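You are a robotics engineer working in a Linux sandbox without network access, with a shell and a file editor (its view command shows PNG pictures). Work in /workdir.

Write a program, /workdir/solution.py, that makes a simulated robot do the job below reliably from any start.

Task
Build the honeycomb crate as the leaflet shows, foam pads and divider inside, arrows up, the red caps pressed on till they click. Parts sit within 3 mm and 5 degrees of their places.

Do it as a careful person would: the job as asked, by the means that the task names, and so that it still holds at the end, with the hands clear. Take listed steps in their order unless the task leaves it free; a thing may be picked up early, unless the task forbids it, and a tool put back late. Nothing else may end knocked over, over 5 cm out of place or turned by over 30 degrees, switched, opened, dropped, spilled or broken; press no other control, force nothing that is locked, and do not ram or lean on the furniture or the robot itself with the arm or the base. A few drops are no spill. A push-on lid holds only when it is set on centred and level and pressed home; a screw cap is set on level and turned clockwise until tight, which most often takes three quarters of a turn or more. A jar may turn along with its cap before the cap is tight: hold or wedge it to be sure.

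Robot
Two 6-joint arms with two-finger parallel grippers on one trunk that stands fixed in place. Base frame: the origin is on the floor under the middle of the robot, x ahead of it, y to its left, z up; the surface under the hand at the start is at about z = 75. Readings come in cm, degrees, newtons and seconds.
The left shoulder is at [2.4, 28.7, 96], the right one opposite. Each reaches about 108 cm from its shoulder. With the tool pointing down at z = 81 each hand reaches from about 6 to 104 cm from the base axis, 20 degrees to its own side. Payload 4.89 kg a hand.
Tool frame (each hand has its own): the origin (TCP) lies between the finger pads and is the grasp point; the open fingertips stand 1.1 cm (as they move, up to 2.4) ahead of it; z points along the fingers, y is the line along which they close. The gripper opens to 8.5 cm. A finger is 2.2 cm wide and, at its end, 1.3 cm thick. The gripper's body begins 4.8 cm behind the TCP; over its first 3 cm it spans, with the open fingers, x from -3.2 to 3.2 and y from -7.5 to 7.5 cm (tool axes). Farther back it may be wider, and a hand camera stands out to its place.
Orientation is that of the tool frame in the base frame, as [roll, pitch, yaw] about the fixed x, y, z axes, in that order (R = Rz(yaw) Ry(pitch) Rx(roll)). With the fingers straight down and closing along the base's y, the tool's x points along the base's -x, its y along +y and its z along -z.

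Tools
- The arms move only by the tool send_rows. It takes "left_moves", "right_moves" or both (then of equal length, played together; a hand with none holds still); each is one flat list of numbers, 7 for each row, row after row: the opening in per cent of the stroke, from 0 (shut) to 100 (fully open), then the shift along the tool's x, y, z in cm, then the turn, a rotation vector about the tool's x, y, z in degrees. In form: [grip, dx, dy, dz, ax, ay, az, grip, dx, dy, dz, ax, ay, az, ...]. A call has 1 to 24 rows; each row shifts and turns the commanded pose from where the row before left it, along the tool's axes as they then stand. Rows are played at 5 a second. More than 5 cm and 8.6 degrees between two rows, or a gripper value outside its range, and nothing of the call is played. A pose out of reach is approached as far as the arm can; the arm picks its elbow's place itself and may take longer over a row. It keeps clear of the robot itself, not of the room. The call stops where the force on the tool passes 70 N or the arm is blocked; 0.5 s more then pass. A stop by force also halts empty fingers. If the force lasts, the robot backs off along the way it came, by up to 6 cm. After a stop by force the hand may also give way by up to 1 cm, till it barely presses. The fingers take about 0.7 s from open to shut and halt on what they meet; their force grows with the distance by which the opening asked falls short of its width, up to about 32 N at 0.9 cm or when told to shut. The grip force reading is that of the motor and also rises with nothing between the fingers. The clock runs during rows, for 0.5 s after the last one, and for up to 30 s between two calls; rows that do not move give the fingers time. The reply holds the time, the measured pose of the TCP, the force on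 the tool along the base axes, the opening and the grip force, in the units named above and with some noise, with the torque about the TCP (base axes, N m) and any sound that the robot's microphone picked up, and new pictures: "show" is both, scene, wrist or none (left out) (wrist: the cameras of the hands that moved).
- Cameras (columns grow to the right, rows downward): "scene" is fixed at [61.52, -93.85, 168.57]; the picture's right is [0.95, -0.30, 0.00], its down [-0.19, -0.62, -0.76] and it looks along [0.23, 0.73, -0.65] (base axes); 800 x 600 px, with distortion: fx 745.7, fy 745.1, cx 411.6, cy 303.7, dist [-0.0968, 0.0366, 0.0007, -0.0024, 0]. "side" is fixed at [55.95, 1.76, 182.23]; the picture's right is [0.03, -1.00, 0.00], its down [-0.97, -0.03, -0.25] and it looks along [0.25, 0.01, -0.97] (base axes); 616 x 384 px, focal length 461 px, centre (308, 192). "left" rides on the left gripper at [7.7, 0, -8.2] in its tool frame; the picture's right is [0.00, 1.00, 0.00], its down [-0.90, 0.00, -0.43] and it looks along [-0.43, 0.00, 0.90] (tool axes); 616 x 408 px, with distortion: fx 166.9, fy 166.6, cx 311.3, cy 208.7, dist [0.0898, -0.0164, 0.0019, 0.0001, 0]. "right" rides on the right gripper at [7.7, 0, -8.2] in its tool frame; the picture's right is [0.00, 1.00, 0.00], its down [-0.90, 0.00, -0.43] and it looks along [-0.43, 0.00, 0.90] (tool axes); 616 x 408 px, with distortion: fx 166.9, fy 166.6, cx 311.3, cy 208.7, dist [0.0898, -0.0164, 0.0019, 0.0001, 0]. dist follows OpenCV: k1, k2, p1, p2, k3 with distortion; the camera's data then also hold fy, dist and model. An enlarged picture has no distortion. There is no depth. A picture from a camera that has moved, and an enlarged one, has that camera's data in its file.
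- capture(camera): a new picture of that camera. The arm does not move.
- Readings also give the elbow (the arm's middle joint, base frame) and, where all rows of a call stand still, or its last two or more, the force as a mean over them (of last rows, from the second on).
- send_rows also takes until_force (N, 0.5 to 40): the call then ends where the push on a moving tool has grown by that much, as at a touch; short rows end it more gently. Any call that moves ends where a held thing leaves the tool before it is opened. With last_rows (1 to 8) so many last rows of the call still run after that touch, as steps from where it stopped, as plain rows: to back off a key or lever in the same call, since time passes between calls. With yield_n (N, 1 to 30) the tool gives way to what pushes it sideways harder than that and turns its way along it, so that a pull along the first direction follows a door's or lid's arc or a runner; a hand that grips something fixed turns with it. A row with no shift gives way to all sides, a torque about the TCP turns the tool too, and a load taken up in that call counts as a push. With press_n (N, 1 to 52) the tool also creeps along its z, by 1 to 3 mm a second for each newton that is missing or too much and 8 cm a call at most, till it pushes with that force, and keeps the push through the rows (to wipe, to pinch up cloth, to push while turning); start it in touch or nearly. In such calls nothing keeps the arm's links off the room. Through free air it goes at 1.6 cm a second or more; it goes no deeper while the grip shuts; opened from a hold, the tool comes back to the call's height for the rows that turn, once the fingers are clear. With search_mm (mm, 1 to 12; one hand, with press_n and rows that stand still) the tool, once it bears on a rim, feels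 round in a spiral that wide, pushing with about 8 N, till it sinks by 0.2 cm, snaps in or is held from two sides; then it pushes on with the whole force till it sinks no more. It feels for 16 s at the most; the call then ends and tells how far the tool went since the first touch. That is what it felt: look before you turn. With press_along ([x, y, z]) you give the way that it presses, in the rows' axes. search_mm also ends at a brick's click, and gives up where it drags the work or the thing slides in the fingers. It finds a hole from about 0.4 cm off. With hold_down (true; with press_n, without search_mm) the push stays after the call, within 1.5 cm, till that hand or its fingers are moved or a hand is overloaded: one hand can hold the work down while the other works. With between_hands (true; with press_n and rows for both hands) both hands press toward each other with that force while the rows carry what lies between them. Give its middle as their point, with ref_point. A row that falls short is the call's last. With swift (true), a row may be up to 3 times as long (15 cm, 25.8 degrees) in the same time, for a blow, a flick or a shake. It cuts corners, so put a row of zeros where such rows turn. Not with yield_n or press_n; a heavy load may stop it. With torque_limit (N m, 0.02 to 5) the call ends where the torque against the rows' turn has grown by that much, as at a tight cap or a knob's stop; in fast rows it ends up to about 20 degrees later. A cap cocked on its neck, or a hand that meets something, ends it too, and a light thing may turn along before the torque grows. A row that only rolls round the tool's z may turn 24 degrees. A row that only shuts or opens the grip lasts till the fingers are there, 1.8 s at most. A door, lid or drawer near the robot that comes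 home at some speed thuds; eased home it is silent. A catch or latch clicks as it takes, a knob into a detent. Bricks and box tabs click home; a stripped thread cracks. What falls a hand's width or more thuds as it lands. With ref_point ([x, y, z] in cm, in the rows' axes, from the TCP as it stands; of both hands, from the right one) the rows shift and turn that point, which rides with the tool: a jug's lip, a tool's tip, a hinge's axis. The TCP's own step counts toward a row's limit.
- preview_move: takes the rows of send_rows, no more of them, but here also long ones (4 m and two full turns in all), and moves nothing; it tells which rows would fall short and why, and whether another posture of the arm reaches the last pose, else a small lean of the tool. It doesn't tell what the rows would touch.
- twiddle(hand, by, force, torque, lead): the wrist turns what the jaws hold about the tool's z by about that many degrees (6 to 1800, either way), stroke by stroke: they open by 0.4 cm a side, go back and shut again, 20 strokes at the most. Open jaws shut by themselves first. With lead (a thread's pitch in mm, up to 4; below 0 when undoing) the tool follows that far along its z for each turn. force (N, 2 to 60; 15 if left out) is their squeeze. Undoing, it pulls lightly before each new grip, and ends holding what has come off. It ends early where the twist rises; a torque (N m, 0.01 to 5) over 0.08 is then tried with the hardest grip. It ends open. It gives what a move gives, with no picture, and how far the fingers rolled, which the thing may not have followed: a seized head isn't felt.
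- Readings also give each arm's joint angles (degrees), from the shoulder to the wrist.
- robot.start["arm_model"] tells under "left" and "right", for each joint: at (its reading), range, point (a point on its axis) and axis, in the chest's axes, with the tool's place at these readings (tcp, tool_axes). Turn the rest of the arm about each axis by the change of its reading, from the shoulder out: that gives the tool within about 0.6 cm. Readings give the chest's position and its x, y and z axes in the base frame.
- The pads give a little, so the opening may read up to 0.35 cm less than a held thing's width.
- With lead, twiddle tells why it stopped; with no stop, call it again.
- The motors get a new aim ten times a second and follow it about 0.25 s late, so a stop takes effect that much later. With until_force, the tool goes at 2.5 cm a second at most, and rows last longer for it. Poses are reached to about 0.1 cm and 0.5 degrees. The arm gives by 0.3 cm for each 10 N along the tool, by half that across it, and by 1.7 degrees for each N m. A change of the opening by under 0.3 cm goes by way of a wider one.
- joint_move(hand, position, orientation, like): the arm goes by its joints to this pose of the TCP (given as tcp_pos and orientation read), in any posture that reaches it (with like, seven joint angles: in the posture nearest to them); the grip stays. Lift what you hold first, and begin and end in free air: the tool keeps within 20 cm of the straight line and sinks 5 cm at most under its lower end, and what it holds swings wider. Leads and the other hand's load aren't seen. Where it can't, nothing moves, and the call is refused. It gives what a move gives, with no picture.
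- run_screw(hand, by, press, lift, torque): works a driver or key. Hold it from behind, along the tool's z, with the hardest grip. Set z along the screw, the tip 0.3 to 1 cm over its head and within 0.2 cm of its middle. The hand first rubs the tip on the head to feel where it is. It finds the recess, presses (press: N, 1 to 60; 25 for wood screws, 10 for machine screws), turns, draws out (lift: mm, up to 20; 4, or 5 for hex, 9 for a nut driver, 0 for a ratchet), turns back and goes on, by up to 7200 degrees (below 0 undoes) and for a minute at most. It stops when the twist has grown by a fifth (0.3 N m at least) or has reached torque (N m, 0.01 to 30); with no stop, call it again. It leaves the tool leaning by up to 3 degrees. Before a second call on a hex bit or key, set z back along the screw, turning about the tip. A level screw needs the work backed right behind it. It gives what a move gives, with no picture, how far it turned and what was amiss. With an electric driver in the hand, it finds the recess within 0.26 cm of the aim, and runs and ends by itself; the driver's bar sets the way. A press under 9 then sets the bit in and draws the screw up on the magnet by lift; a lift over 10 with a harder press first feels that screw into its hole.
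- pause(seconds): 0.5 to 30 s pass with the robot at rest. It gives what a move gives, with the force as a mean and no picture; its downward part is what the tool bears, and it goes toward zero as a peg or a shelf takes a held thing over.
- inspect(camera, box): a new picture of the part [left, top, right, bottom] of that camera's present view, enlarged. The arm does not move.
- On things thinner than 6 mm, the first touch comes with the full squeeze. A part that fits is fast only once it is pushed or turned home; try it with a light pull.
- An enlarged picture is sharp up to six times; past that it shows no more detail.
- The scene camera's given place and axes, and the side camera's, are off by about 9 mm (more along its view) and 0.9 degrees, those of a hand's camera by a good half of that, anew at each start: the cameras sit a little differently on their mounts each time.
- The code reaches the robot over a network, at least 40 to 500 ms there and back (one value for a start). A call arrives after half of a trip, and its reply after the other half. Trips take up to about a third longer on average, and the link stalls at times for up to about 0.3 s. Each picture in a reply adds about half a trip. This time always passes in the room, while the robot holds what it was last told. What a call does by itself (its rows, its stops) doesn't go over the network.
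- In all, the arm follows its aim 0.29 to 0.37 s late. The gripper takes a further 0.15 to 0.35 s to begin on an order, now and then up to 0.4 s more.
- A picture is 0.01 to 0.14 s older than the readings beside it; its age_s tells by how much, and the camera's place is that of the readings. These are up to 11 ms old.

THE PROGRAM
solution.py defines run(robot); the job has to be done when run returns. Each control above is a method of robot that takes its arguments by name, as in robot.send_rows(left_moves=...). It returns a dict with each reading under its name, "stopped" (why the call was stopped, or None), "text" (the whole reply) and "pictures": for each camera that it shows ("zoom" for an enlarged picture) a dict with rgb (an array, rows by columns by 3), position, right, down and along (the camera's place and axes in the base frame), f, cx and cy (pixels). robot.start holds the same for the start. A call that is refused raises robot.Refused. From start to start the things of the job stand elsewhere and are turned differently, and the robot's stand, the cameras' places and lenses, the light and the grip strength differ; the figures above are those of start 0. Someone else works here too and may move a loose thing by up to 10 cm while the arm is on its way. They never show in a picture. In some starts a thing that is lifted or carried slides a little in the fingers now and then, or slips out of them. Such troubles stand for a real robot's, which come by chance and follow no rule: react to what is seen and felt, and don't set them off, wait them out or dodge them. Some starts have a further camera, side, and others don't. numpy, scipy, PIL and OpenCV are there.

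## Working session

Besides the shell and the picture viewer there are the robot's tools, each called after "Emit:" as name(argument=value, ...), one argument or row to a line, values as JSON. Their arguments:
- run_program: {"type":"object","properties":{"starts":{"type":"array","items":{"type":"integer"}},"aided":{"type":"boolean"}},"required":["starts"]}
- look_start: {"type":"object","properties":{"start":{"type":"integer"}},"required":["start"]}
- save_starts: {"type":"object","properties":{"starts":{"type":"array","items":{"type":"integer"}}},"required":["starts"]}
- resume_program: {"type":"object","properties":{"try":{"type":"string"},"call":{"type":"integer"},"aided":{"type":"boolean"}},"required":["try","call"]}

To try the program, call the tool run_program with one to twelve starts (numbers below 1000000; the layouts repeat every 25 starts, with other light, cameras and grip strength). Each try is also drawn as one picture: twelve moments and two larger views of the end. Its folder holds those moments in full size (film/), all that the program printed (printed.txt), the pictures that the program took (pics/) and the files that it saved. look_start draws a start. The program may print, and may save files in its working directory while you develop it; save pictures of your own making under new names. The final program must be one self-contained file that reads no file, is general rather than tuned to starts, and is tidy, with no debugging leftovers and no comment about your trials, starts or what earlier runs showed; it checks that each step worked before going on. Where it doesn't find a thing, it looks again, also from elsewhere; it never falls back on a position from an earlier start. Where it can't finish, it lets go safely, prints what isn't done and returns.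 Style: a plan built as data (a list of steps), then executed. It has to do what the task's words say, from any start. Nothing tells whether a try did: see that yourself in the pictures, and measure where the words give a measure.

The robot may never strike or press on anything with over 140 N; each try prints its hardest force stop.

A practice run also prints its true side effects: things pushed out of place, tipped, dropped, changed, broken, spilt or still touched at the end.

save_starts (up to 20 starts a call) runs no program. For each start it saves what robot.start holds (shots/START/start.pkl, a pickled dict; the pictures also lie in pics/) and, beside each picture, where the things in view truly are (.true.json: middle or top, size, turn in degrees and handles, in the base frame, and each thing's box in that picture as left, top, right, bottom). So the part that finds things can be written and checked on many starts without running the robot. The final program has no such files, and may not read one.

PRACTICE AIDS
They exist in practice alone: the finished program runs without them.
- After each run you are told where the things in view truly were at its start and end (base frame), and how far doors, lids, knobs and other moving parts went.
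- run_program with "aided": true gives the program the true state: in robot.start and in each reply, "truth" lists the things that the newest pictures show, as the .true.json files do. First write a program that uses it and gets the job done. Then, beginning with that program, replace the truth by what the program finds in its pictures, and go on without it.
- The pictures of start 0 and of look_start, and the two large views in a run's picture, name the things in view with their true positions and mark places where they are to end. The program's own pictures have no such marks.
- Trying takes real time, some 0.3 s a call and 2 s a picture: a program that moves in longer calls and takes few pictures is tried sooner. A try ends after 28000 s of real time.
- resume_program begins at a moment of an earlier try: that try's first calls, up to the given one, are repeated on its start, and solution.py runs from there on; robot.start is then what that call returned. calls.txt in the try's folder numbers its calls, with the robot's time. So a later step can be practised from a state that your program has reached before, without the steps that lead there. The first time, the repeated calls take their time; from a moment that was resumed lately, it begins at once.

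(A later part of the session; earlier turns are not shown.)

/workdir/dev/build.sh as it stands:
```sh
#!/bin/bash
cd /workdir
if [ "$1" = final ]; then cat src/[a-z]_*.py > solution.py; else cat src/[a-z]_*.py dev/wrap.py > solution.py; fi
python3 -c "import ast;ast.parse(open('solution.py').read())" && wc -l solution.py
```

```bash
cd /workdir; cat src/i_builder.py src/j_plan.py; cat dev/wrap.py
```

```text
# ---------------------------------------------------------------- building

ROUNDS = 24                 # of moves, for one step of the plan
PATIENCE = 8                # with troubles, for one step of the plan
ENTRY = {PAD: RAIL_HEIGHT, POST: PEG_HEIGHT, DIVIDER: RAIL_HEIGHT, LONG_WALL: WALL_HEIGHT,
         SHORT_WALL: WALL_HEIGHT, LID: PIN_TOP - WALL_HEIGHT,
         CAP: PIN_TOP - WALL_HEIGHT - LID_THICKNESS}
PLAY = {PAD: (0.16, 0.18, 2.5), DIVIDER: (0.2, 0.6, 6)}     # along, across and askew
GUIDED_PLAY = 0.6, 0.6, 6   # a part that looks no farther off is held in place by its guides
TIPPED = {POST: [[turn(x=90), turn(y=-90)]],        # other ways than upright to leave a part
          CAP: [[turn(y=angle), turn(y=-angle)] for angle in (20, 36, 90, 108)],
          **dict.fromkeys(BOARDS, [[turn(y=90), turn(y=-90)], [turn(y=180)]])}


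class Builder(Handler):
    """Brings the parts to their places, and puts right what goes wrong."""

    def __init__(self, robot):
        super().__init__(robot)
        self.assigned, self.troubles, self.moves, self.shaken = [], 0, 0, False

    @property
    def chance(self):
        """How freely to choose: the longer a step takes, the more other ways are tried."""
        return 0.3 * self.troubles + 0.2 * max(0, self.moves - 3)

    def best_grasp(self, things, targets):
        for cap in things * (things[0].shape is CAP):
            outward = cap.middle - self.nearer_hand(cap.middle).shoulder
            outward = apply(turn(z=RANDOM.normal(0, 30 * self.chance)), outward * (1, 1, 0))
            spins = cap.pose @ spun(360)
            way = -UP if abs(cap.pose[2, 2]) < 0.9 else outward
            cap.pose = spins[np.argmax(spins[:, :3, 0] @ way)]
        return best_grasp(self, things, targets, self.chance)

    def transfer(self, grasp):
        self.pick(grasp)
        self.deliver(grasp.hand, grasp.goal, grasp.entry)

    def free_spots(self, thing, count):
        """Points on the bench with room for a part, the handiest first."""
        cells = np.mgrid[-4:23, -10:41].reshape(2, -1).T
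        spots = np.c_[cells + self.base.pose[:2, 3], np.full(len(cells), self.bench)]
        probes = Boxes.spanning((0, 0, 0, 0, 0.5, 6)).at(twist(np.pad(spots, ((0, 0), (0, 3)))))
        room = probes.gaps(Boxes.join(self.solids(thing)), far=20.0)
        beside = probes.gaps(self.base.boxes, far=20.0)
        reach = np.linalg.norm(spots - self.hands[0].shoulder, axis=1)
        wanted = thing.shape.radius + 2.5
        merit = np.minimum(room, wanted) + 0.7 * np.minimum(beside, 9) - 0.1 * reach
        merit += RANDOM.uniform(0, 0.01 + self.chance, len(spots))
        chosen = []
        for index in np.argsort(-merit):
            if all(np.linalg.norm(spots[index] - spot) > 3 for spot in chosen):
                chosen.append(spots[index])
            if len(chosen) == count:
                break
        return chosen

    def rests(self, thing):
        """Where a part can be left for a while: at best upright, or else on another side."""
        shape, targets = thing.shape, []
        if shape in BOARDS:
            slots = np.array([board.home for board in self.things if board.shape in BOARDS])
            feet = (slots[:, None] @ spun(2)).reshape(-1, 4, 4)
        else:
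            feet = np.concatenate([shift(*spot) @ spun(12) for spot in self.free_spots(thing, 3)])
        for turns in [[turn()], *TIPPED.get(shape, [])]:
            poses = []
            for side in turns:
                points = apply(side, shape.vertices)
                x, y, _ = apply(side, shape.middle)
                poses += list(feet @ shift(-x, -y, -points[:, 2].min()) @ side)
            poses = np.array(poses)
            others = [other.boxes for other in [self.base, *self.things]
                      if other is not thing and other.state in ('loose', 'built')]
            others += self.fixtures * (shape not in BOARDS)
            poses = poses[shape.solids.at(poses).gaps(Boxes.join(others)) > 0.8]
            if len(poses):
                targets.append(Target(poses, RAIL_HEIGHT * (shape in BOARDS)))
        return targets

    def put_down(self, hand):
        """Leaves the load at a rest, or else on whatever is below it, to be looked at afresh."""
        load = hand.load
        for target in self.rests(load.thing):
            stops = Stops(self, hand, load.thing, target.poses @ inv(load.hold),
                          (load.width, load.release))
            index, cost = stops.best(RANDOM.uniform(0, self.chance, len(target.poses)))
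            if cost < np.inf and self.troubles % 4 < 3:
                self.lift(hand)
                self.deliver(hand, target.poses[index], target.entry)
                break
        else:
            hand.feel(shift(z=self.bench - hand.pose[2, 3]) @ hand.pose, force=4)
            self.let_go(hand)
        load.thing.state = 'lost'

    def recover(self):
        """Empties the hands, finds what has gone astray, and sees whether the crate has suffered."""
        for hand in self.hands:
            if hand.load:
                self.put_down(hand)
        for thing in self.things:
            if thing.state == 'lost':
                self.shaken |= thing.place is not None
                self.relocate(thing)
        if self.shaken:
            self.review()

    def review(self):
        """Looks over the parts that are built in; those that have moved count as loose again."""
        built = [thing for thing in self.assigned if thing.state == 'built']
        views = self.look(apply(self.base.pose, (0, 0, 4)), 16, 3) if built else []
        self.shaken = False
        if views:
            self.follow_base(views)
        for thing in built:
            matcher = Matcher(thing.shape, views, self.solids(thing))
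            fit = matcher.fit(thing.pose, (0.3, 0.3, 0.2, 1, 1, 1), tries=300)
            if fit.count > 100 and fit.edges < 0.6:
                thing.state, thing.fast = 'lost', False
            elif fit.count > 100 and thing.shape in PLAY:
                fit = matcher.fit(thing.pose, (0.6, 0.6, 0, 0, 0, 4), tries=500)
                if fit.beats(matcher.judge(thing.pose), 0.15):
                    thing.pose, thing.state, thing.pushes = fit.pose, 'loose', 0

    def dislodge(self, thing):
        """Shoves a part that no hand can take toward the robot and into the open."""
        axes = thing.pose[:3, :2].T
        bearing = heading(axes[np.abs(axes[:, 2]).argmin()])
        ways = 4 * (turn(z=bearing) @ spun(4))[:, :3, 0]
        others = Boxes.join(self.solids(thing))
        room = thing.boxes.at(twist(np.pad(ways + 0.3 * UP, ((0, 0), (0, 3))))).gaps(others)
        merit = np.minimum(room, 3) - 0.5 * ways[:, 0] + RANDOM.uniform(0, self.troubles, 4)
        for index in np.argsort(-merit):
            on_bench = thing.middle[0] + ways[index, 0] > self.base.pose[0, 3] - 6
            hand = on_bench and room[index] > 0 and self.shove(thing, ways[index])
            if hand:
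                return self.confirm(hand, thing)
        raise Trouble(f'no hand can get at the {thing.shape.name}')

    def bring(self, things, place):
        """Sets one of the things in a place, or at least gets it into a better pose for that."""
        shape = things[0].shape
        poses, entry = shape.alike(self.base.pose @ place), ENTRY[shape]
        drops = [0.65 * (shape is PAD), entry - CAUGHT - 0.15]
        grasp = self.best_grasp(things, [Target(poses, entry, drop) for drop in drops])
        if not grasp:
            grasp = self.best_grasp(things[:1], self.rests(things[0]))
        thing = grasp.thing if grasp else things[0]
        if thing.place is None:
            thing.place = place
            self.assigned.append(thing)
        if grasp:
            self.transfer(grasp)
        else:
            self.dislodge(thing)

    def goal_of(self, thing):
        goals = thing.shape.alike(self.base.pose @ thing.place)
        return min(goals, key=lambda goal: difference(goal, thing.pose)[1])

    def true_up(self, thing, goal):
        """Shoves a pad or the divider at the spot where it is farthest off."""
        ends = np.array([(5, 0, 0), (-5, 0, 0)])
        (along, first, _), (_, second, _) = apply(inv(goal) @ thing.pose, ends) - ends
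        errors = [(along, 0, 0)] + [(first, 1, 5), (second, 1, -5)] * (thing.shape is PAD)
        off, axis, spot = max(errors, key=lambda error: abs(error[0]))
        hand = self.shove(thing, -off * goal[:3, axis], spot * np.sign(off))
        if hand:
            self.examine(hand, thing, goal)

    def advance(self, thing):
        """Does the next thing that a part needs to sit in its place."""
        shape, goal = thing.shape, self.goal_of(thing)
        off = np.abs(apply(inv(goal), thing.middle) - shape.middle)
        askew = difference(goal, thing.pose)[1] * (shape is not CAP)
        play = np.array(PLAY.get(shape, GUIDED_PLAY)) * (1 + 0.25 * min(thing.pushes, 3))
        down = thing.fast or shape is not CAP and shape.sits(thing.pose, goal)
        guided = off[:2].max() < 0.6 and off[2] < ENTRY[shape] - CAUGHT and tilt_of(thing.pose) < 15
        if down and (np.r_[off[:2], askew] < play).all():
            thing.state = 'built'
        elif down and shape in PLAY and off.max() < 3 and askew < 25 and thing.pushes < 6:
            self.true_up(thing, goal)
        elif guided and shape is not PAD and not thing.pushes:
            self.press(thing, goal)
        else:
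            self.bring([thing], thing.place)

    def persist(self, next_move):
        """Makes moves till none is left, first of all for parts that are not yet in place."""
        self.troubles = 0
        for self.moves in range(ROUNDS):
            try:
                self.recover()
                unsettled = [thing for thing in self.assigned if thing.state != 'built']
                if any(thing.state == 'lost' for thing in unsettled):
                    continue
                if unsettled:
                    self.advance(unsettled[0])
                elif not next_move():
                    return
            except Trouble as trouble:
                self.troubles += trouble.weight
                if self.troubles >= PATIENCE:
                    raise
                print(f'{trouble}; trying again')
        raise Trouble('too many attempts have failed')

    def fit_part(self, shape, place):
        """Takes a loose part of the shape and sets it in its place on the base."""
        def next_move():
            if any(thing.place is place for thing in self.assigned):
                return False
            self.bring([thing for thing in self.things
                        if thing.shape is shape and thing.place is None], place)
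            return True

        self.persist(next_move)

    def bring_near(self, shape):
        """Moves parts out from behind the base, where the crate would shut the hand out."""
        def next_move():
            behind = [thing for thing in self.things if thing.shape is shape
                      and thing.middle[1] < self.base.pose[1, 3] + 19]
            if behind:
                thing = max(behind, key=lambda thing: thing.middle[1])
                grasp = self.best_grasp([thing], self.rests(thing))
                self.transfer(grasp) if grasp else self.dislodge(thing)
            return behind

        self.persist(next_move)

    def check(self):
        """Looks over the crate and puts right what has moved."""
        self.shaken = True
        self.persist(lambda: False)

    def withdraw(self):
        """Lets go of everything and takes the hands away."""
        for hand, _ in itertools.product(self.hands, range(4)):
            try:
                if hand.load:
                    self.put_down(hand)
                self.park(hand)
            except Trouble as trouble:
                self.troubles += 1
                print(trouble)


# ---------------------------------------------------------------- the plan

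CORNERS = [shift(x * PEG_X, y * PEG_Y) @ turn(z=angle)
           for x, y, angle in ((1, 1, 180), (1, -1, 90), (-1, 1, 270), (-1, -1, 0))]
CHECK = ('look over the crate', Builder.check)


def fitting(title, shape, places):
    return [(title, Builder.fit_part, shape, place) for place in places]


ASSEMBLY = [
    *fitting('lay a foam pad', PAD, [shift(0, side * PAD_OFFSET) for side in (-1, 1)]),
    ('bring the caps within reach', Builder.bring_near, CAP),
    *fitting('set a corner post', POST, CORNERS),
    *fitting('stand the divider', DIVIDER, [shift()]),
    CHECK,
    *fitting('slide in a long wall', LONG_WALL, [shift(0, side * PEG_Y) for side in (-1, 1)]),
    CHECK,
    *fitting('slide in a short wall', SHORT_WALL,
             [shift(side * PEG_X) @ turn(z=90) for side in (1, -1)]),
    CHECK,
    *fitting('put on the lid', LID, [shift(z=WALL_HEIGHT)]),
    *fitting('press on a cap', CAP,
             [corner @ shift(z=WALL_HEIGHT + LID_THICKNESS) for corner in CORNERS]),
    CHECK,
]

PLAN = [
    ('find the base', Builder.find_base),
    ('find the parts', Builder.find_parts,
     [step[2] for step in ASSEMBLY if step[1] is Builder.fit_part]),
    *ASSEMBLY,
]


def run(robot):
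    builder = Builder(robot)
    for number, (title, action, *arguments) in enumerate(PLAN):
        try:
            action(builder, *arguments)
        except Exception as trouble:
            print(f'Stopped: {trouble}. Not done:', '; '.join(step[0] for step in PLAN[number:]))
            break
    else:
        print('The crate is built.')
    builder.withdraw()

# ======================= development wrapper (not part of the final program)
import pickle as _pk, time as _tm, traceback as _tb
np.set_printoptions(precision=2,suppress=True,linewidth=170)
class _D: views=[]; fits=[]; moves=[]; n=0; truth=None; t0=_tm.process_time(); w0=_tm.time(); cell=None
def _show(T): return np.r_[T[:3,3],Rotation.from_matrix(T[:3,:3]).as_euler('xyz',degrees=True)]
class _Robot:
    def __init__(s,r): s.r=r; s.start=r.start; s.Refused=r.Refused
    def __getattr__(s,name):
        def call(**kw):
            if _tm.time()-_D.w0>globals().get('_WALL',2100): raise RuntimeError('out of time')
            out=getattr(s.r,name)(**kw); _D.n+=1
            if name=='send_rows': _D.moves.append((kw,{k:out[k] for k in out if k.endswith(('tcp_pos','orientation','ft_force','width','stopped'))}))
            if name=='inspect': _D.truth=out.get('truth')
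            if name=='send_rows':
                h='left' if 'left_moves' in kw else 'right'
                heard=[l for l in out['text'].split('\n') if l.startswith('heard')]
                F=np.array(out[h+'_ft_force'])
                _D.log.write(f"{_D.n} t={out['clock']} {h} rows={len(kw[h+'_moves'])//7} {kw.get('until_force','')} p={out[h+'_tcp_pos']} o={out[h+'_orientation']} w={out[h+'_width']} F={F} {out['stopped'] or ''} {heard or ''}\n"); _D.log.flush()
                if (heard and 'snap' not in str(heard)) or (out['stopped'] and 'until_force' not in kw) or np.linalg.norm(F)>20: print(f'  #{_D.n}',h,out[h+'_tcp_pos'],F,(out['stopped'] or '')[:70],heard)
            return out
        return call
_vi=View.__init__
def _view_init(self,picture,camera,tool,body):
    _vi(self,picture,camera,tool,body); self.id=len(_D.views); self.truth=_D.truth
    _D.views.append(dict(pic={k:v for k,v in picture.items() if k!='rgb'},tool=tool,body=(body.frames,body.half),balance=camera.balance,error=camera.error.copy(),truth=_D.truth,call=_D.n,side=[h.side for h in _D.cell.hands if h.camera is camera][0]))
    cv2.imwrite(f'v{self.id}.png',picture['rgb'][:,:,::-1])
View.__init__=_view_init
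_ci=Cell.__init__
def _cell_init(self,robot): _D.cell=self; _ci(self,robot)
Cell.__init__=_cell_init
_NAMES={'post':'corner post','cap':'corner cap','pad':'foam pad','lid':'crate lid','divider':'white divider'}
def _err(shape,pose,views):
    c=apply(pose,shape.middle); ts=[]
    for v in views:
        t=v.truth or []; t=t['things'] if isinstance(t,dict) else t
        ts+=[x for x in t if x['name']==_NAMES.get(shape.name,shape.name)]
    if not ts: return ''
    t=min(ts,key=lambda t:np.linalg.norm(c-t['centre'])); return f"err {c-t['centre']} tilt {tilt_of(pose):.1f}/{t['tilt']}"
_mi=Matcher.__init__
def _m_init(self,shape,views,others=()): _mi(self,shape,views,others); self.others=others
Matcher.__init__=_m_init
_mf=Matcher.fit; _md=Matcher.discover
def _rec(self,kind,f,**kw):
    _D.fits.append(dict(kind=kind,shape=self.shape.name,views=[v.id for v in self.views],errors=[v.camera.error.copy() for v in self.views],others=[(b.frames,b.half) for b in self.others],result=f.pose,edges=f.edges,colour=f.colour,call=_D.n,**kw))
    _D.log.write(f'   fit{len(_D.fits)-1} {kind} {self.shape.name} v{[v.id for v in self.views]} {_show(f.pose)} e={f.edges:.2f} c={f.colour:.2f} {_err(self.shape,f.pose,self.views)}\n')
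def _m_fit(self,pose,spread,pivot=None,tries=1500):
    f=_mf(self,pose,spread,pivot,tries)
    if not getattr(self,'quiet',0): _rec(self,'fit',f,pose=pose,spread=spread,pivot=pivot,tries=tries)
    return f
def _m_disc(self,seeds,spread,count):
    self.quiet=1; fs=_md(self,seeds,spread,count); self.quiet=0
    for f in fs[:2]:
        if f is fs[0] or f.good: _rec(self,'discover',f,spread=spread)
    return fs
Matcher.fit=_m_fit; Matcher.discover=_m_disc
_mh=Handler.measure_hold
def _mh2(self,hand,views):
    h=hand.load.hold; r=_mh(self,hand,views); d=difference(h,hand.load.hold); _D.log.write(f'   hold {hand.load.thing.shape.name} {r} {d[0]:.2f} {d[1]:.1f} {"SLID" if d[0]>.9 or d[1]>4 else ""}\n'); return r
Handler.measure_hold=_mh2
_SN={s.name:s for s in (BASE,POST,LID,PAD,CAP,*BOARDS)}
def _state():
    c=_D.cell
    return dict(call=_D.n,step=_D.step,cams={h.side:(h.camera.error.copy(),h.camera.balance) for h in c.hands},base=c.base.pose.copy() if c.base else None,bench=c.bench,
      things=[(t.shape.name,t.pose.copy(),t.home.copy(),t.state) for t in c.things],extra=[{k:v for k,v in vars(t).items() if k not in('shape','pose','home','state')} for t in c.things],fixtures=[(b.frames,b.half) for b in c.fixtures],
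      hands={h.side:(h.grip,h.aim.copy(),h.load and (c.things.index(h.load.thing),h.load.hold.copy(),h.load.width,h.load.release)) for h in c.hands},
      readings={k:v for k,v in c.link.readings.items() if k not in ('pictures','truth')})
def _restore(c,s):
    for h in c.hands: h.camera.error,h.camera.balance=s['cams'][h.side]
    c.base=Thing(BASE,s['base'],s['base'],'built'); c.bench=s['base'][2,3]-DECK_HEIGHT
    c.things=[Thing(_SN[n],p,hm,st) for n,p,hm,st in s['things']]
    for t,e in zip(c.things,s.get('extra',[])): vars(t).update(e)
    hs=[t.pose for t in c.things]
    for t in c.things: t.pose=t.home
    c.fixtures=[]; c.add_fixtures()
    for t,p in zip(c.things,hs): t.pose=p
    for h in c.hands:
        if 'hands' in s:
            h.grip,h.aim,ld=s['hands'][h.side]; h.load=ld and Load(c.things[ld[0]],*ld[1:])
_D.states=[]; _D.step=0
def _stepped(k,title,action):
    def go(*a):
        _D.step=k; _D.states.append(_state()); _D.log.write(f'== {k} {title}\n'); return action(*a)
    return go
PLAN[:]=[(s[0],_stepped(k,s[0],s[1]),*s[2:]) for k,s in enumerate(PLAN)]
_print=print
import warnings as _wn, sys as _sys; _wn.filterwarnings('ignore',message='Gimbal')
def print(*a):
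    if 'Stopped' in str(a[0]):
        a=(a[0],) if isinstance(_sys.exc_info()[1],Trouble) else (a[0],_tb.format_exc()[-900:])
    _D.log.write('## '+' '.join(map(str,a))+'\n'); _D.log.flush(); _D.cell and _D.states.append(_state()); _D.np=getattr(_D,'np',0)+1
    if _D.np<globals().get('_NP',10) or str(a[0])=='calls' or 'Stopped' in str(a[0]) or 'Traceback' in str(a[0]): _print(*a)
_run=run
def run(robot):
    _D.log=open('log.txt','w')
    try: globals().get('_script',_run)(_Robot(robot))
    except Exception: print(_tb.format_exc()[-1500:])
    finally:
        c=_D.cell
        _pk.dump(dict(states=_D.states,moves=_D.moves,views=_D.views,fits=_D.fits,cams={h.side:(h.camera.error,h.camera.balance) for h in c.hands},base=c.base.pose if c.base else None,things=[(t.shape.name,t.pose,t.home,t.state) for t in c.things]),open('rec.pkl','wb'))
```

```bash
cd /workdir; dev/build.sh
```

```text
2255 solution.py
```

Emit:
run_program(
  starts=[30,35,38,40,43,44,45,46,47,48],
  aided=true,
)

```text
start 30: the program ran to its end; ended at 1015 s after 543 calls; force stops 0; side effects: none; picture: runs/027_start30/film.png
truly, at the start (base frame, cm): corner post middle [90.5, -16.0, 82.1], turned -90.0 degrees; corner post middle [90.5, -20.0, 82.1], turned 0.0 degrees; corner post middle [89.5, -25.0, 82.1], turned 90.0 degrees; corner post middle [89.5, -31.0, 82.1], turned 180.0 degrees; short wall middle [66.4, -24.5, 80.8], turned -90.0 degrees; short wall middle [69.7, -24.5, 80.8], turned -90.0 degrees; white divider middle [73.0, -24.5, 80.0], turned -90.0 degrees; long wall middle [76.3, -24.5, 80.8], turned -90.0 degrees; long wall middle [79.6, -24.5, 80.8], turned -90.0 degrees; foam pad middle [88.9, 31.3, 76.0], turned -94.0 degrees; foam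 pad middle [100.7, 31.1, 76.0], turned -71.0 degrees; crate lid middle [73.5, 36.2, 77.2], turned -83.0 degrees; corner cap middle [92.2, 18.6, 75.9], turned 16.0 degrees; corner cap middle [93.2, 10.5, 75.9], turned 16.0 degrees; corner cap middle [89.7, 1.3, 75.9], turned 1.0 degrees; corner cap middle [92.7, -4.1, 75.9], turned 29.0 degrees
truly, at the end (base frame, cm): corner post middle [81.7, 14.1, 86.6], turned 180.0 degrees; corner post middle [68.5, -5.8, 86.6], turned 0.0 degrees; corner post middle [81.8, -5.8, 86.6], turned 88.0 degrees; corner post middle [68.4, 14.1, 86.6], turned -90.0 degrees; short wall middle [75.1, -6.4, 85.3], turned -180.0 degrees; short wall middle [75.0, 14.7, 85.3], turned -180.0 degrees; white divider middle [75.1, 4.1, 84.5], turned -90.0 degrees; long wall middle [67.9, 4.1, 85.3], turned -90.0 degrees; long wall middle [82.3, 4.2, 85.3], turned -90.0 degrees; foam pad middle [78.9, 4.1, 81.3], turned -90.0 degrees; foam pad middle [71.4, 4.1, 81.3], turned -90.0 degrees; crate lid middle [75.1, 4.1, 92.5], turned -90.0 degrees; corner cap middle [67.9, 14.6, 92.7], turned 35.0 degrees; corner cap middle [82.3, 14.6, 92.7], turned 0.0 degrees; corner cap middle [82.3, -6.4, 92.7], turned -17.0 degrees; corner cap middle [67.9, -6.4, 92.7], turned 69.0 degrees
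The crate is built.
calls 543 pictures 147 cpu 86 clock 1014.6 wall 754 threads 2

start 35: the program ran to its end; ended at 1143 s after 566 calls; force stops 0; side effects: none; picture: runs/027_start35/film.png
truly, at the start (base frame, cm): corner post middle [90.5, -16.0, 82.1], turned -90.0 degrees; corner post middle [90.5, -20.0, 82.1], turned 0.0 degrees; corner post middle [89.5, -25.0, 82.1], turned 90.0 degrees; corner post middle [89.5, -31.0, 82.1], turned 180.0 degrees; short wall middle [66.4, -24.5, 80.8], turned -90.0 degrees; short wall middle [69.7, -24.5, 80.8], turned -90.0 degrees; white divider middle [73.0, -24.5, 80.0], turned -90.0 degrees; long wall middle [76.3, -24.5, 80.8], turned -90.0 degrees; long wall middle [79.6, -24.5, 80.8], turned -90.0 degrees; foam pad middle [88.7, 28.0, 76.0], turned -87.0 degrees; foam pad middle [97.0, 36.5, 76.0], turned -100.0 degrees; crate lid middle [73.5, 38.2, 77.2], turned -88.0 degrees; corner cap middle [92.2, 13.0, 75.9], turned -3.0 degrees; corner cap middle [95.6, 7.7, 75.9], turned -4.0 degrees; corner cap middle [91.6, 0.3, 75.9], turned -12.0 degrees; corner cap middle [97.9, -1.9, 75.9], turned -5.0 degrees
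truly, at the end (base frame, cm): corner post middle [81.8, -5.9, 86.6], turned 88.0 degrees; corner post middle [68.5, -5.9, 86.6], turned 0.0 degrees; corner post middle [81.9, 14.0, 86.6], turned 180.0 degrees; corner post middle [68.5, 14.1, 86.6], turned -90.0 degrees; short wall middle [75.1, -6.4, 85.3], turned 0.0 degrees; short wall middle [75.2, 14.6, 85.3], turned 0.0 degrees; white divider middle [75.2, 4.0, 84.5], turned -90.0 degrees; long wall middle [68.0, 4.1, 85.3], turned -90.0 degrees; long wall middle [82.4, 4.1, 85.3], turned -90.0 degrees; foam pad middle [78.8, 3.9, 81.3], turned -90.0 degrees; foam pad middle [71.5, 4.2, 81.3], turned -90.0 degrees; crate lid middle [75.1, 4.0, 92.5], turned -90.0 degrees; corner cap middle [68.0, 14.6, 92.7], turned -10.0 degrees; corner cap middle [82.4, 14.6, 92.7], turned -20.0 degrees; corner cap middle [82.3, -6.4, 92.7], turned -15.0 degrees; corner cap middle [67.9, -6.4, 92.7], turned -6.0 degrees
the long wall is not where it was; trying again
The crate is built.
calls 566 pictures 149 cpu 88 clock 1142.6 wall 835 threads 2

start 38: the program ran to its end; ended at 1033 s after 544 calls; force stops 0; side effects: none; picture: runs/027_start38/film.png
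truly, at the start (base frame, cm): corner post middle [90.5, -16.0, 82.1], turned -90.0 degrees; corner post middle [90.5, -20.0, 82.1], turned 0.0 degrees; corner post middle [89.5, -25.0, 82.1], turned 90.0 degrees; corner post middle [89.5, -31.0, 82.1], turned 180.0 degrees; short wall middle [66.4, -24.5, 80.8], turned -90.0 degrees; short wall middle [69.7, -24.5, 80.8], turned -90.0 degrees; white divider middle [73.0, -24.5, 80.0], turned -90.0 degrees; long wall middle [76.3, -24.5, 80.8], turned -90.0 degrees; long wall middle [79.6, -24.5, 80.8], turned -90.0 degrees; foam pad middle [89.2, 31.7, 76.0], turned -94.0 degrees; foam pad middle [96.4, 31.5, 76.0], turned -92.0 degrees; crate lid middle [74.9, 36.1, 77.2], turned -92.0 degrees; corner cap middle [96.8, 2.5, 75.9], turned 3.0 degrees; corner cap middle [91.4, 12.6, 75.9], turned -21.0 degrees; corner cap middle [89.9, 7.2, 75.9], turned -17.0 degrees; corner cap middle [93.9, -6.7, 75.9], turned -2.0 degrees
truly, at the end (base frame, cm): corner post middle [81.8, 14.0, 86.6], turned -180.0 degrees; corner post middle [68.5, -5.8, 86.6], turned 1.0 degrees; corner post middle [81.7, -5.9, 86.6], turned 89.0 degrees; corner post middle [68.4, 14.0, 86.6], turned -90.0 degrees; short wall middle [75.1, -6.4, 85.3], turned 180.0 degrees; short wall middle [75.1, 14.6, 85.3], turned 0.0 degrees; white divider middle [75.1, 4.1, 84.5], turned -90.0 degrees; long wall middle [67.9, 4.1, 85.3], turned -90.0 degrees; long wall middle [82.3, 4.0, 85.3], turned -90.0 degrees; foam pad middle [78.8, 4.0, 81.3], turned -90.0 degrees; foam pad middle [71.4, 4.1, 81.3], turned -90.0 degrees; crate lid middle [75.0, 4.0, 92.5], turned -90.0 degrees; corner cap middle [67.9, -6.4, 92.7], turned 27.0 degrees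; corner cap middle [82.3, 14.6, 92.7], turned -26.0 degrees; corner cap middle [67.9, 14.5, 92.7], turned -28.0 degrees; corner cap middle [82.3, -6.4, 92.7], turned 1.0 degrees
The crate is built.
calls 544 pictures 138 cpu 82 clock 1032.4 wall 766 threads 2

start 40: the program ran to its end; ended at 1592 s after 745 calls; force stops 0; side effects: none; picture: runs/027_start40/film.png
truly, at the start (base frame, cm): corner post middle [90.5, -16.0, 82.1], turned -90.0 degrees; corner post middle [90.5, -20.0, 82.1], turned 0.0 degrees; corner post middle [89.5, -25.0, 82.1], turned 90.0 degrees; corner post middle [89.5, -31.0, 82.1], turned 180.0 degrees; short wall middle [66.4, -24.5, 80.8], turned -90.0 degrees; short wall middle [69.7, -24.5, 80.8], turned -90.0 degrees; white divider middle [73.0, -24.5, 80.0], turned -90.0 degrees; long wall middle [76.3, -24.5, 80.8], turned -90.0 degrees; long wall middle [79.6, -24.5, 80.8], turned -90.0 degrees; foam pad middle [89.3, 28.2, 76.0], turned -87.0 degrees; foam pad middle [96.6, 29.1, 76.0], turned -91.0 degrees; crate lid middle [73.7, 36.8, 77.2], turned -82.0 degrees; corner cap middle [94.3, 16.3, 75.9], turned -9.0 degrees; corner cap middle [90.8, 11.2, 75.9], turned 4.0 degrees; corner cap middle [90.0, -0.6, 75.9], turned 0.0 degrees; corner cap middle [96.8, -0.3, 75.9], turned 33.0 degrees
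truly, at the end (base frame, cm): corner post middle [81.9, -5.8, 86.6], turned 87.0 degrees; corner post middle [68.6, -5.9, 86.6], turned 1.0 degrees; corner post middle [81.9, 14.1, 86.6], turned -180.0 degrees; corner post middle [68.5, 14.0, 86.6], turned -89.0 degrees; short wall middle [75.2, -6.4, 85.3], turned -179.0 degrees; short wall middle [75.2, 14.6, 85.3], turned -180.0 degrees; white divider middle [75.2, 4.3, 84.5], turned -90.0 degrees; long wall middle [68.0, 4.0, 85.3], turned -90.0 degrees; long wall middle [82.5, 4.1, 85.3], turned -90.0 degrees; foam pad middle [78.9, 4.0, 81.3], turned -90.0 degrees; foam pad middle [71.6, 4.0, 81.3], turned -90.0 degrees; crate lid middle [75.2, 4.1, 92.5], turned -90.0 degrees; corner cap middle [68.0, 14.6, 92.7], turned -19.0 degrees; corner cap middle [82.4, 14.6, 92.7], turned -13.0 degrees; corner cap middle [68.0, -6.5, 92.7], turned -2.0 degrees; corner cap middle [82.4, -6.4, 92.7], turned 9.0 degrees
the short wall is not where it was; trying again
the long wall is not to be found; trying again
Stopped: the long wall is not to be found. Not done:
calls 745 pictures 206 cpu 167 clock 1591.9 wall 1118 threads 2

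start 43: the program ran to its end; ended at 1519 s after 755 calls; force stops 0; side effects: none; picture: runs/027_start43/film.png
truly, at the start (base frame, cm): corner post middle [90.5, -16.0, 82.1], turned -90.0 degrees; corner post middle [90.5, -20.0, 82.1], turned 0.0 degrees; corner post middle [89.5, -25.0, 82.1], turned 90.0 degrees; corner post middle [89.5, -31.0, 82.1], turned 180.0 degrees; short wall middle [66.4, -24.5, 80.8], turned -90.0 degrees; short wall middle [69.7, -24.5, 80.8], turned -90.0 degrees; white divider middle [73.0, -24.5, 80.0], turned -90.0 degrees; long wall middle [76.3, -24.5, 80.8], turned -90.0 degrees; long wall middle [79.6, -24.5, 80.8], turned -90.0 degrees; foam pad middle [87.9, 28.0, 76.0], turned -77.0 degrees; foam pad middle [97.7, 28.9, 76.0], turned -86.0 degrees; crate lid middle [72.8, 34.4, 77.2], turned -91.0 degrees; corner cap middle [89.8, 16.3, 75.9], turned 3.0 degrees; corner cap middle [90.1, 10.1, 75.9], turned 25.0 degrees; corner cap middle [92.3, 0.5, 75.9], turned 0.0 degrees; corner cap middle [89.9, -5.7, 75.9], turned -16.0 degrees
truly, at the end (base frame, cm): corner post middle [81.8, 14.0, 86.6], turned 180.0 degrees; corner post middle [68.5, -5.9, 86.6], turned 0.0 degrees; corner post middle [81.8, -5.8, 86.6], turned 90.0 degrees; corner post middle [68.5, 14.0, 86.6], turned -90.0 degrees; short wall middle [75.2, -6.5, 85.3], turned -180.0 degrees; short wall middle [75.1, 14.6, 85.3], turned -180.0 degrees; white divider middle [75.2, 4.1, 84.5], turned -90.0 degrees; long wall middle [68.0, 4.1, 85.3], turned -90.0 degrees; long wall middle [82.3, 4.1, 85.3], turned -90.0 degrees; foam pad middle [78.9, 4.1, 81.3], turned -90.0 degrees; foam pad middle [71.4, 4.1, 81.3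], turned -90.0 degrees; crate lid middle [75.1, 4.1, 92.5], turned -90.0 degrees; corner cap middle [82.3, 14.6, 92.7], turned -4.0 degrees; corner cap middle [67.9, 14.6, 92.7], turned 11.0 degrees; corner cap middle [82.4, -6.4, 92.7], turned -25.0 degrees; corner cap middle [68.0, -6.5, 92.7], turned -22.0 degrees
the cap slipped out of the fingers; trying again
the long wall is not to be found; trying again
The crate is built.
calls 755 pictures 228 cpu 170 clock 1518.6 wall 1072 threads 2

start 44: the program ran to its end; ended at 1264 s after 602 calls; force stops 0; side effects: none; picture: runs/027_start44/film.png
truly, at the start (base frame, cm): corner post middle [90.5, -16.0, 82.1], turned -90.0 degrees; corner post middle [90.5, -20.0, 82.1], turned 0.0 degrees; corner post middle [89.5, -25.0, 82.1], turned 90.0 degrees; corner post middle [89.5, -31.0, 82.1], turned 180.0 degrees; short wall middle [66.4, -24.5, 80.8], turned -90.0 degrees; short wall middle [69.7, -24.5, 80.8], turned -90.0 degrees; white divider middle [73.0, -24.5, 80.0], turned -90.0 degrees; long wall middle [76.3, -24.5, 80.8], turned -90.0 degrees; long wall middle [79.6, -24.5, 80.8], turned -90.0 degrees; foam pad middle [89.5, 31.0, 76.0], turned -82.0 degrees; foam pad middle [97.7, 31.9, 76.0], turned -89.0 degrees; crate lid middle [74.3, 35.2, 77.2], turned -92.0 degrees; corner cap middle [92.8, 16.8, 75.9], turned -39.0 degrees; corner cap middle [95.5, 11.1, 75.9], turned -13.0 degrees; corner cap middle [93.3, 5.6, 75.9], turned -3.0 degrees; corner cap middle [98.7, 5.0, 75.9], turned -6.0 degrees
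truly, at the end (base frame, cm): corner post middle [81.7, -5.9, 86.6], turned 92.0 degrees; corner post middle [68.5, -5.9, 86.6], turned 0.0 degrees; corner post middle [81.7, 14.0, 86.6], turned 180.0 degrees; corner post middle [68.5, 14.0, 86.6], turned -90.0 degrees; short wall middle [75.1, -6.5, 85.3], turned -180.0 degrees; short wall middle [75.1, 14.6, 85.3], turned 0.0 degrees; white divider middle [75.1, 4.2, 84.5], turned -90.0 degrees; long wall middle [67.9, 4.0, 85.3], turned -90.0 degrees; long wall middle [82.2, 4.0, 85.3], turned -90.0 degrees; foam pad middle [78.7, 4.0, 81.3], turned -90.0 degrees; foam pad middle [71.4, 4.0, 81.3], turned -90.0 degrees; crate lid middle [75.2, 4.0, 92.5], turned -90.0 degrees; corner cap middle [67.9, 14.6, 92.7], turned -45.0 degrees; corner cap middle [67.9, -6.5, 92.7], turned 8.0 degrees; corner cap middle [82.3, 14.5, 92.7], turned -15.0 degrees; corner cap middle [82.3, -6.4, 92.7], turned 22.0 degrees
the short wall is not where it was; trying again
the lid is not where it was; trying again
The crate is built.
calls 602 pictures 160 cpu 98 clock 1263.5 wall 878 threads 2

start 45: the program ran to its end; ended at 1192 s after 594 calls; force stops 0; side effects: none; picture: runs/027_start45/film.png
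truly, at the start (base frame, cm): corner post middle [90.5, -16.0, 82.1], turned -90.0 degrees; corner post middle [90.5, -20.0, 82.1], turned 0.0 degrees; corner post middle [89.5, -25.0, 82.1], turned 90.0 degrees; corner post middle [89.5, -31.0, 82.1], turned 180.0 degrees; short wall middle [66.4, -24.5, 80.8], turned -90.0 degrees; short wall middle [69.7, -24.5, 80.8], turned -90.0 degrees; white divider middle [73.0, -24.5, 80.0], turned -90.0 degrees; long wall middle [76.3, -24.5, 80.8], turned -90.0 degrees; long wall middle [79.6, -24.5, 80.8], turned -90.0 degrees; foam pad middle [90.7, 32.6, 76.0], turned -90.0 degrees; foam pad middle [97.8, 33.4, 76.0], turned -93.0 degrees; crate lid middle [74.8, 34.5, 77.2], turned -85.0 degrees; corner cap middle [90.8, 13.3, 75.9], turned 9.0 degrees; corner cap middle [91.3, 6.2, 75.9], turned -26.0 degrees; corner cap middle [95.3, 0.5, 75.9], turned 11.0 degrees; corner cap middle [92.6, -7.9, 75.9], turned 38.0 degrees
truly, at the end (base frame, cm): corner post middle [81.7, -5.9, 86.6], turned 90.0 degrees; corner post middle [68.4, -5.9, 86.6], turned 0.0 degrees; corner post middle [81.8, 14.0, 86.6], turned 180.0 degrees; corner post middle [68.5, 14.1, 86.6], turned -90.0 degrees; short wall middle [75.0, -6.5, 85.3], turned -180.0 degrees; short wall middle [75.1, 14.6, 85.3], turned 0.0 degrees; white divider middle [75.1, 4.3, 84.5], turned -90.0 degrees; long wall middle [67.9, 4.1, 85.3], turned -90.0 degrees; long wall middle [82.3, 4.0, 85.3], turned -90.0 degrees; foam pad middle [78.8, 4.1, 81.3], turned -90.0 degrees; foam pad middle [71.3, 4.2, 81.3], turned -90.0 degrees; crate lid middle [75.2, 4.0, 92.5], turned -90.0 degrees; corner cap middle [82.3, 14.6, 92.7], turned 3.0 degrees;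 corner cap middle [67.9, 14.6, 92.7], turned -38.0 degrees; corner cap middle [82.3, -6.4, 92.7], turned 21.0 degrees; corner cap middle [67.9, -6.4, 92.7], turned 54.0 degrees
the pad is not where it was; trying again
The crate is built.
calls 594 pictures 149 cpu 97 clock 1192.3 wall 855 threads 2

start 46: the program ran to its end; ended at 1053 s after 530 calls; force stops 0; side effects: none; picture: runs/027_start46/film.png
truly, at the start (base frame, cm): corner post middle [90.5, -16.0, 82.1], turned -90.0 degrees; corner post middle [90.5, -20.0, 82.1], turned 0.0 degrees; corner post middle [89.5, -25.0, 82.1], turned 90.0 degrees; corner post middle [89.5, -31.0, 82.1], turned 180.0 degrees; short wall middle [66.4, -24.5, 80.8], turned -90.0 degrees; short wall middle [69.7, -24.5, 80.8], turned -90.0 degrees; white divider middle [73.0, -24.5, 80.0], turned -90.0 degrees; long wall middle [76.3, -24.5, 80.8], turned -90.0 degrees; long wall middle [79.6, -24.5, 80.8], turned -90.0 degrees; foam pad middle [89.7, 35.8, 76.0], turned -94.0 degrees; foam pad middle [98.2, 33.2, 76.0], turned -89.0 degrees; crate lid middle [75.1, 38.1, 77.2], turned -87.0 degrees; corner cap middle [92.7, 19.4, 75.9], turned -9.0 degrees; corner cap middle [92.4, 8.9, 75.9], turned 23.0 degrees; corner cap middle [92.7, 2.6, 75.9], turned -21.0 degrees; corner cap middle [91.3, -7.9, 75.9], turned 25.0 degrees
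truly, at the end (base frame, cm): corner post middle [81.7, 14.1, 86.6], turned 177.0 degrees; corner post middle [68.4, -5.9, 86.6], turned 0.0 degrees; corner post middle [81.7, -5.9, 86.6], turned 90.0 degrees; corner post middle [68.5, 14.1, 86.6], turned -89.0 degrees; short wall middle [75.1, -6.4, 85.3], turned 0.0 degrees; short wall middle [75.1, 14.7, 85.3], turned 0.0 degrees; white divider middle [75.1, 4.2, 84.5], turned -90.0 degrees; long wall middle [67.9, 4.1, 85.3], turned -90.0 degrees; long wall middle [82.3, 4.0, 85.3], turned -90.0 degrees; foam pad middle [78.9, 4.1, 81.3], turned -90.0 degrees; foam pad middle [71.5, 4.2, 81.3], turned -90.0 degrees; crate lid middle [75.1, 4.1, 92.5], turned -90.0 degrees; corner cap middle [67.9, 14.6, 92.7], turned 10.0 degrees; corner cap middle [82.3, 14.6, 92.7], turned 9.0 degrees; corner cap middle [82.3, -6.4, 92.7], turned -12.0 degrees; corner cap middle [67.9, -6.4, 92.7], turned 40.0 degrees
The crate is built.
calls 530 pictures 138 cpu 82 clock 1052.5 wall 759 threads 2

start 47: the program ran to its end; ended at 1912 s after 884 calls; force stops 0; side effects: none; picture: runs/027_start47/film.png
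truly, at the start (base frame, cm): corner post middle [90.5, -16.0, 82.1], turned -90.0 degrees; corner post middle [90.5, -20.0, 82.1], turned 0.0 degrees; corner post middle [89.5, -25.0, 82.1], turned 90.0 degrees; corner post middle [89.5, -31.0, 82.1], turned 180.0 degrees; short wall middle [66.4, -24.5, 80.8], turned -90.0 degrees; short wall middle [69.7, -24.5, 80.8], turned -90.0 degrees; white divider middle [73.0, -24.5, 80.0], turned -90.0 degrees; long wall middle [76.3, -24.5, 80.8], turned -90.0 degrees; long wall middle [79.6, -24.5, 80.8], turned -90.0 degrees; foam pad middle [89.5, 33.9, 76.0], turned -87.0 degrees; foam pad middle [97.0, 31.0, 76.0], turned -90.0 degrees; crate lid middle [73.8, 36.0, 77.2], turned -90.0 degrees; corner cap middle [91.0, 13.8, 75.9], turned 10.0 degrees; corner cap middle [93.6, 7.8, 75.9], turned 1.0 degrees; corner cap middle [95.7, 1.7, 75.9], turned -20.0 degrees; corner cap middle [94.2, -4.1, 75.9], turned -9.0 degrees
truly, at the end (base frame, cm): corner post middle [81.7, -5.9, 86.6], turned 92.0 degrees; corner post middle [68.5, -5.9, 86.6], turned 0.0 degrees; corner post middle [81.7, 14.0, 86.6], turned 180.0 degrees; corner post middle [68.5, 14.0, 86.6], turned -90.0 degrees; short wall middle [75.1, 14.6, 85.3], turned -180.0 degrees; short wall middle [75.1, -6.5, 85.3], turned 180.0 degrees; white divider middle [75.1, 4.2, 84.5], turned -90.0 degrees; long wall middle [67.9, 4.0, 85.3], turned -90.0 degrees; long wall middle [82.3, 4.1, 85.3], turned -90.0 degrees; foam pad middle [78.8, 4.1, 81.3], turned -90.0 degrees; foam pad middle [71.5, 4.1, 81.3], turned -90.0 degrees; crate lid middle [75.1, 4.0, 92.5], turned -90.0 degrees; corner cap middle [82.3, 14.6, 92.7], turned -11.0 degrees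; corner cap middle [67.9, 14.6, 92.7], turned -21.0 degrees; corner cap middle [82.3, -6.4, 92.7], turned -20.0 degrees; corner cap middle [67.9, -6.4, 92.7], turned 6.0 degrees
the short wall is not where it was; trying again
the short wall is not to be found; trying again
  #758 left [67.98, 14.38, 99.6] [0.2 0.1 0.6] stopped in row 15 (left hand): the held thing left the tool; the comma ['heard: thud']
the cap slipped out of the fingers; trying again
The crate is built.
calls 884 pictures 246 cpu 181 clock 1912.0 wall 1281 threads 2

start 48: the program ran to its end; ended at 680 s after 327 calls; force stops 0; side effects: none; picture: runs/027_start48/film.png
truly, at the start (base frame, cm): corner post middle [90.5, -16.0, 82.1], turned -90.0 degrees; corner post middle [90.5, -20.0, 82.1], turned 0.0 degrees; corner post middle [89.5, -25.0, 82.1], turned 90.0 degrees; corner post middle [89.5, -31.0, 82.1], turned 180.0 degrees; short wall middle [66.4, -24.5, 80.8], turned -90.0 degrees; short wall middle [69.7, -24.5, 80.8], turned -90.0 degrees; white divider middle [73.0, -24.5, 80.0], turned -90.0 degrees; long wall middle [76.3, -24.5, 80.8], turned -90.0 degrees; long wall middle [79.6, -24.5, 80.8], turned -90.0 degrees; foam pad middle [86.8, 30.4, 76.0], turned -87.0 degrees; foam pad middle [95.9, 32.0, 76.0], turned -79.0 degrees; crate lid middle [73.2, 34.3, 77.2], turned -90.0 degrees; corner cap middle [89.8, 16.2, 75.9], turned -13.0 degrees; corner cap middle [91.3, 9.3, 75.9], turned 8.0 degrees; corner cap middle [91.6, 3.3, 75.9], turned -19.0 degrees; corner cap middle [97.0, -4.0, 75.9], turned -33.0 degrees
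truly, at the end (base frame, cm): corner post middle [90.6, -16.1, 82.1], turned -90.0 degrees; corner post middle [90.7, -9.7, 76.9], turned 0.0 degrees; corner post middle [81.8, 14.1, 86.6], turned 180.0 degrees; corner post middle [68.5, 14.1, 86.6], turned -90.0 degrees; short wall middle [66.4, -24.5, 80.8], turned -90.0 degrees; short wall middle [69.7, -24.5, 80.8], turned -90.0 degrees; white divider middle [73.0, -24.5, 80.0], turned -90.0 degrees; long wall middle [76.3, -24.5, 80.8], turned -90.0 degrees; long wall middle [79.6, -24.5, 80.8], turned -90.0 degrees; foam pad middle [78.9, 3.9, 81.3], turned -91.0 degrees; foam pad middle [71.7, 4.3, 81.3], turned -90.0 degrees; crate lid middle [73.2, 34.3, 77.2], turned -90.0 degrees; corner cap middle [87.1, 33.1, 75.9], turned -26.0 degrees; corner cap middle [89.2, 38.9, 75.9], turned 69.0 degrees; corner cap middle [87.2, 27.0, 75.9], turned -56.0 degrees; corner cap middle [93.1, 31.0, 75.9], turned -18.0 degrees
the pad slipped out of the fingers; trying again
the cap slipped out of the fingers; trying again
  #300 right [71.79, -8.65, 97.39] [ 1.1 -0.6 -2.1] stopped in row 15 (right hand): the held thing left the tool; the comm ['heard: thud']
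the post slipped out of the fingers; trying again
no hand can get at the post; trying again
no hand can get at the post; trying again
no hand can get at the post; trying again
no hand can get at the post; trying again
no hand can get at the post; trying again
Stopped: no hand can get at the post. Not done:
calls 327 pictures 99 cpu 69 clock 679.9 wall 494 threads 2
```

```bash
cd /workdir; cat dev/sm.sh dev/lg.sh; for s in 40 43 47 48; do echo "--- $s"; dev/sm.sh 027_start$s | tail -22; done
```

```text
#!/bin/bash
# sm.sh run : steps, prints, with call numbers
awk '/^[0-9]+ t=/{n=$1} /^== /{printf "[%s:%s] ", $2, n} /^## |SLID/{printf "\n  %s: %s\n", n, substr($0,1,110)}' /workdir/runs/$1/log.txt
#!/bin/bash
# lg.sh run from to : condensed log between call numbers
awk -v a=$2 -v b=$3 '/^[0-9]+ t=/{n=$1} n>=a && n<=b' /workdir/runs/$1/log.txt | sed -E 's/ t=[0-9.]+//; s/rows=/r/; s/ F=/ /; s/ +/ /g; s/, /,/g; s/stopped in row ([0-9]+) \([a-z]+ hand\): /STOP\1 /; s/ fit / /; s/ v\[[0-9,]*\]//; s/left/L/; s/right/R/; s/ [po]=/ /g' | cut -c1-${4:-135}
--- 40
[0:] [1:32] [2:59] [3:77] [4:97] [5:177] [6:197] [7:218] [8:238] [9:260] 
  272:    hold divider True 1.20 0.3 SLID
[10:280] [11:289] [12:317] 
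  333:    hold long wall True 0.96 0.3 SLID
[13:355] [14:363] 
  367: ## the short wall is not where it was; trying again
[15:423] [16:462] [17:471] [18:492] [19:515] [20:536] [21:558] [22:580] 
  666: ## the long wall is not to be found; trying again

  736: ## Stopped: the long wall is not to be found. Not done:

  745: ## calls 745 pictures 206 cpu 167 clock 1591.9 wall 1118 threads 2
--- 43
[0:] [1:32] [2:105] [3:122] [4:142] 
  191: ## the cap slipped out of the fingers; trying again
[5:243] [6:265] [7:290] [8:311] [9:331] [10:350] [11:359] [12:384] [13:412] [14:420] [15:448] [16:476] [17:484] [18:505] [19:526] [20:546] [21:577] [22:597] 
  677: ## the long wall is not to be found; trying again

  747: ## The crate is built.

  755: ## calls 755 pictures 228 cpu 170 clock 1518.6 wall 1072 threads 2
--- 47
[0:] [1:32] [2:118] [3:139] [4:161] [5:246] [6:268] [7:288] [8:310] [9:337] [10:356] [11:366] [12:396] 
  413:    hold long wall True 1.20 2.8 SLID
[13:439] [14:448] 
  452: ## the short wall is not where it was; trying again

  539: ## the short wall is not to be found; trying again
[15:667] [16:714] [17:724] [18:745] 
  758: ##   #758 left [67.98, 14.38, 99.6] [0.2 0.1 0.6] stopped in row 15 (left hand): the held thing left the tool;

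  758: ## the cap slipped out of the fingers; trying again
[19:800] [20:824] [21:847] [22:873] 
  881: ## The crate is built.

  884: ## calls 884 pictures 246 cpu 181 clock 1912.0 wall 1281 threads 2
--- 48

  211:    hold cap True 0.07 22.2 SLID
[5:247] [6:270] [7:290] 
  300: ##   #300 right [71.79, -8.65, 97.39] [ 1.1 -0.6 -2.1] stopped in row 15 (right hand): the held thing left the

  300: ## the post slipped out of the fingers; trying again

  324: ## no hand can get at the post; trying again

  324: ## no hand can get at the post; trying again

  324: ## no hand can get at the post; trying again

  324: ## no hand can get at the post; trying again

  324: ## no hand can get at the post; trying again

  324: ## no hand can get at the post; trying again

  324: ## Stopped: no hand can get at the post. Not done:

  327: ## calls 327 pictures 99 cpu 69 clock 679.9 wall 494 threads 2
```

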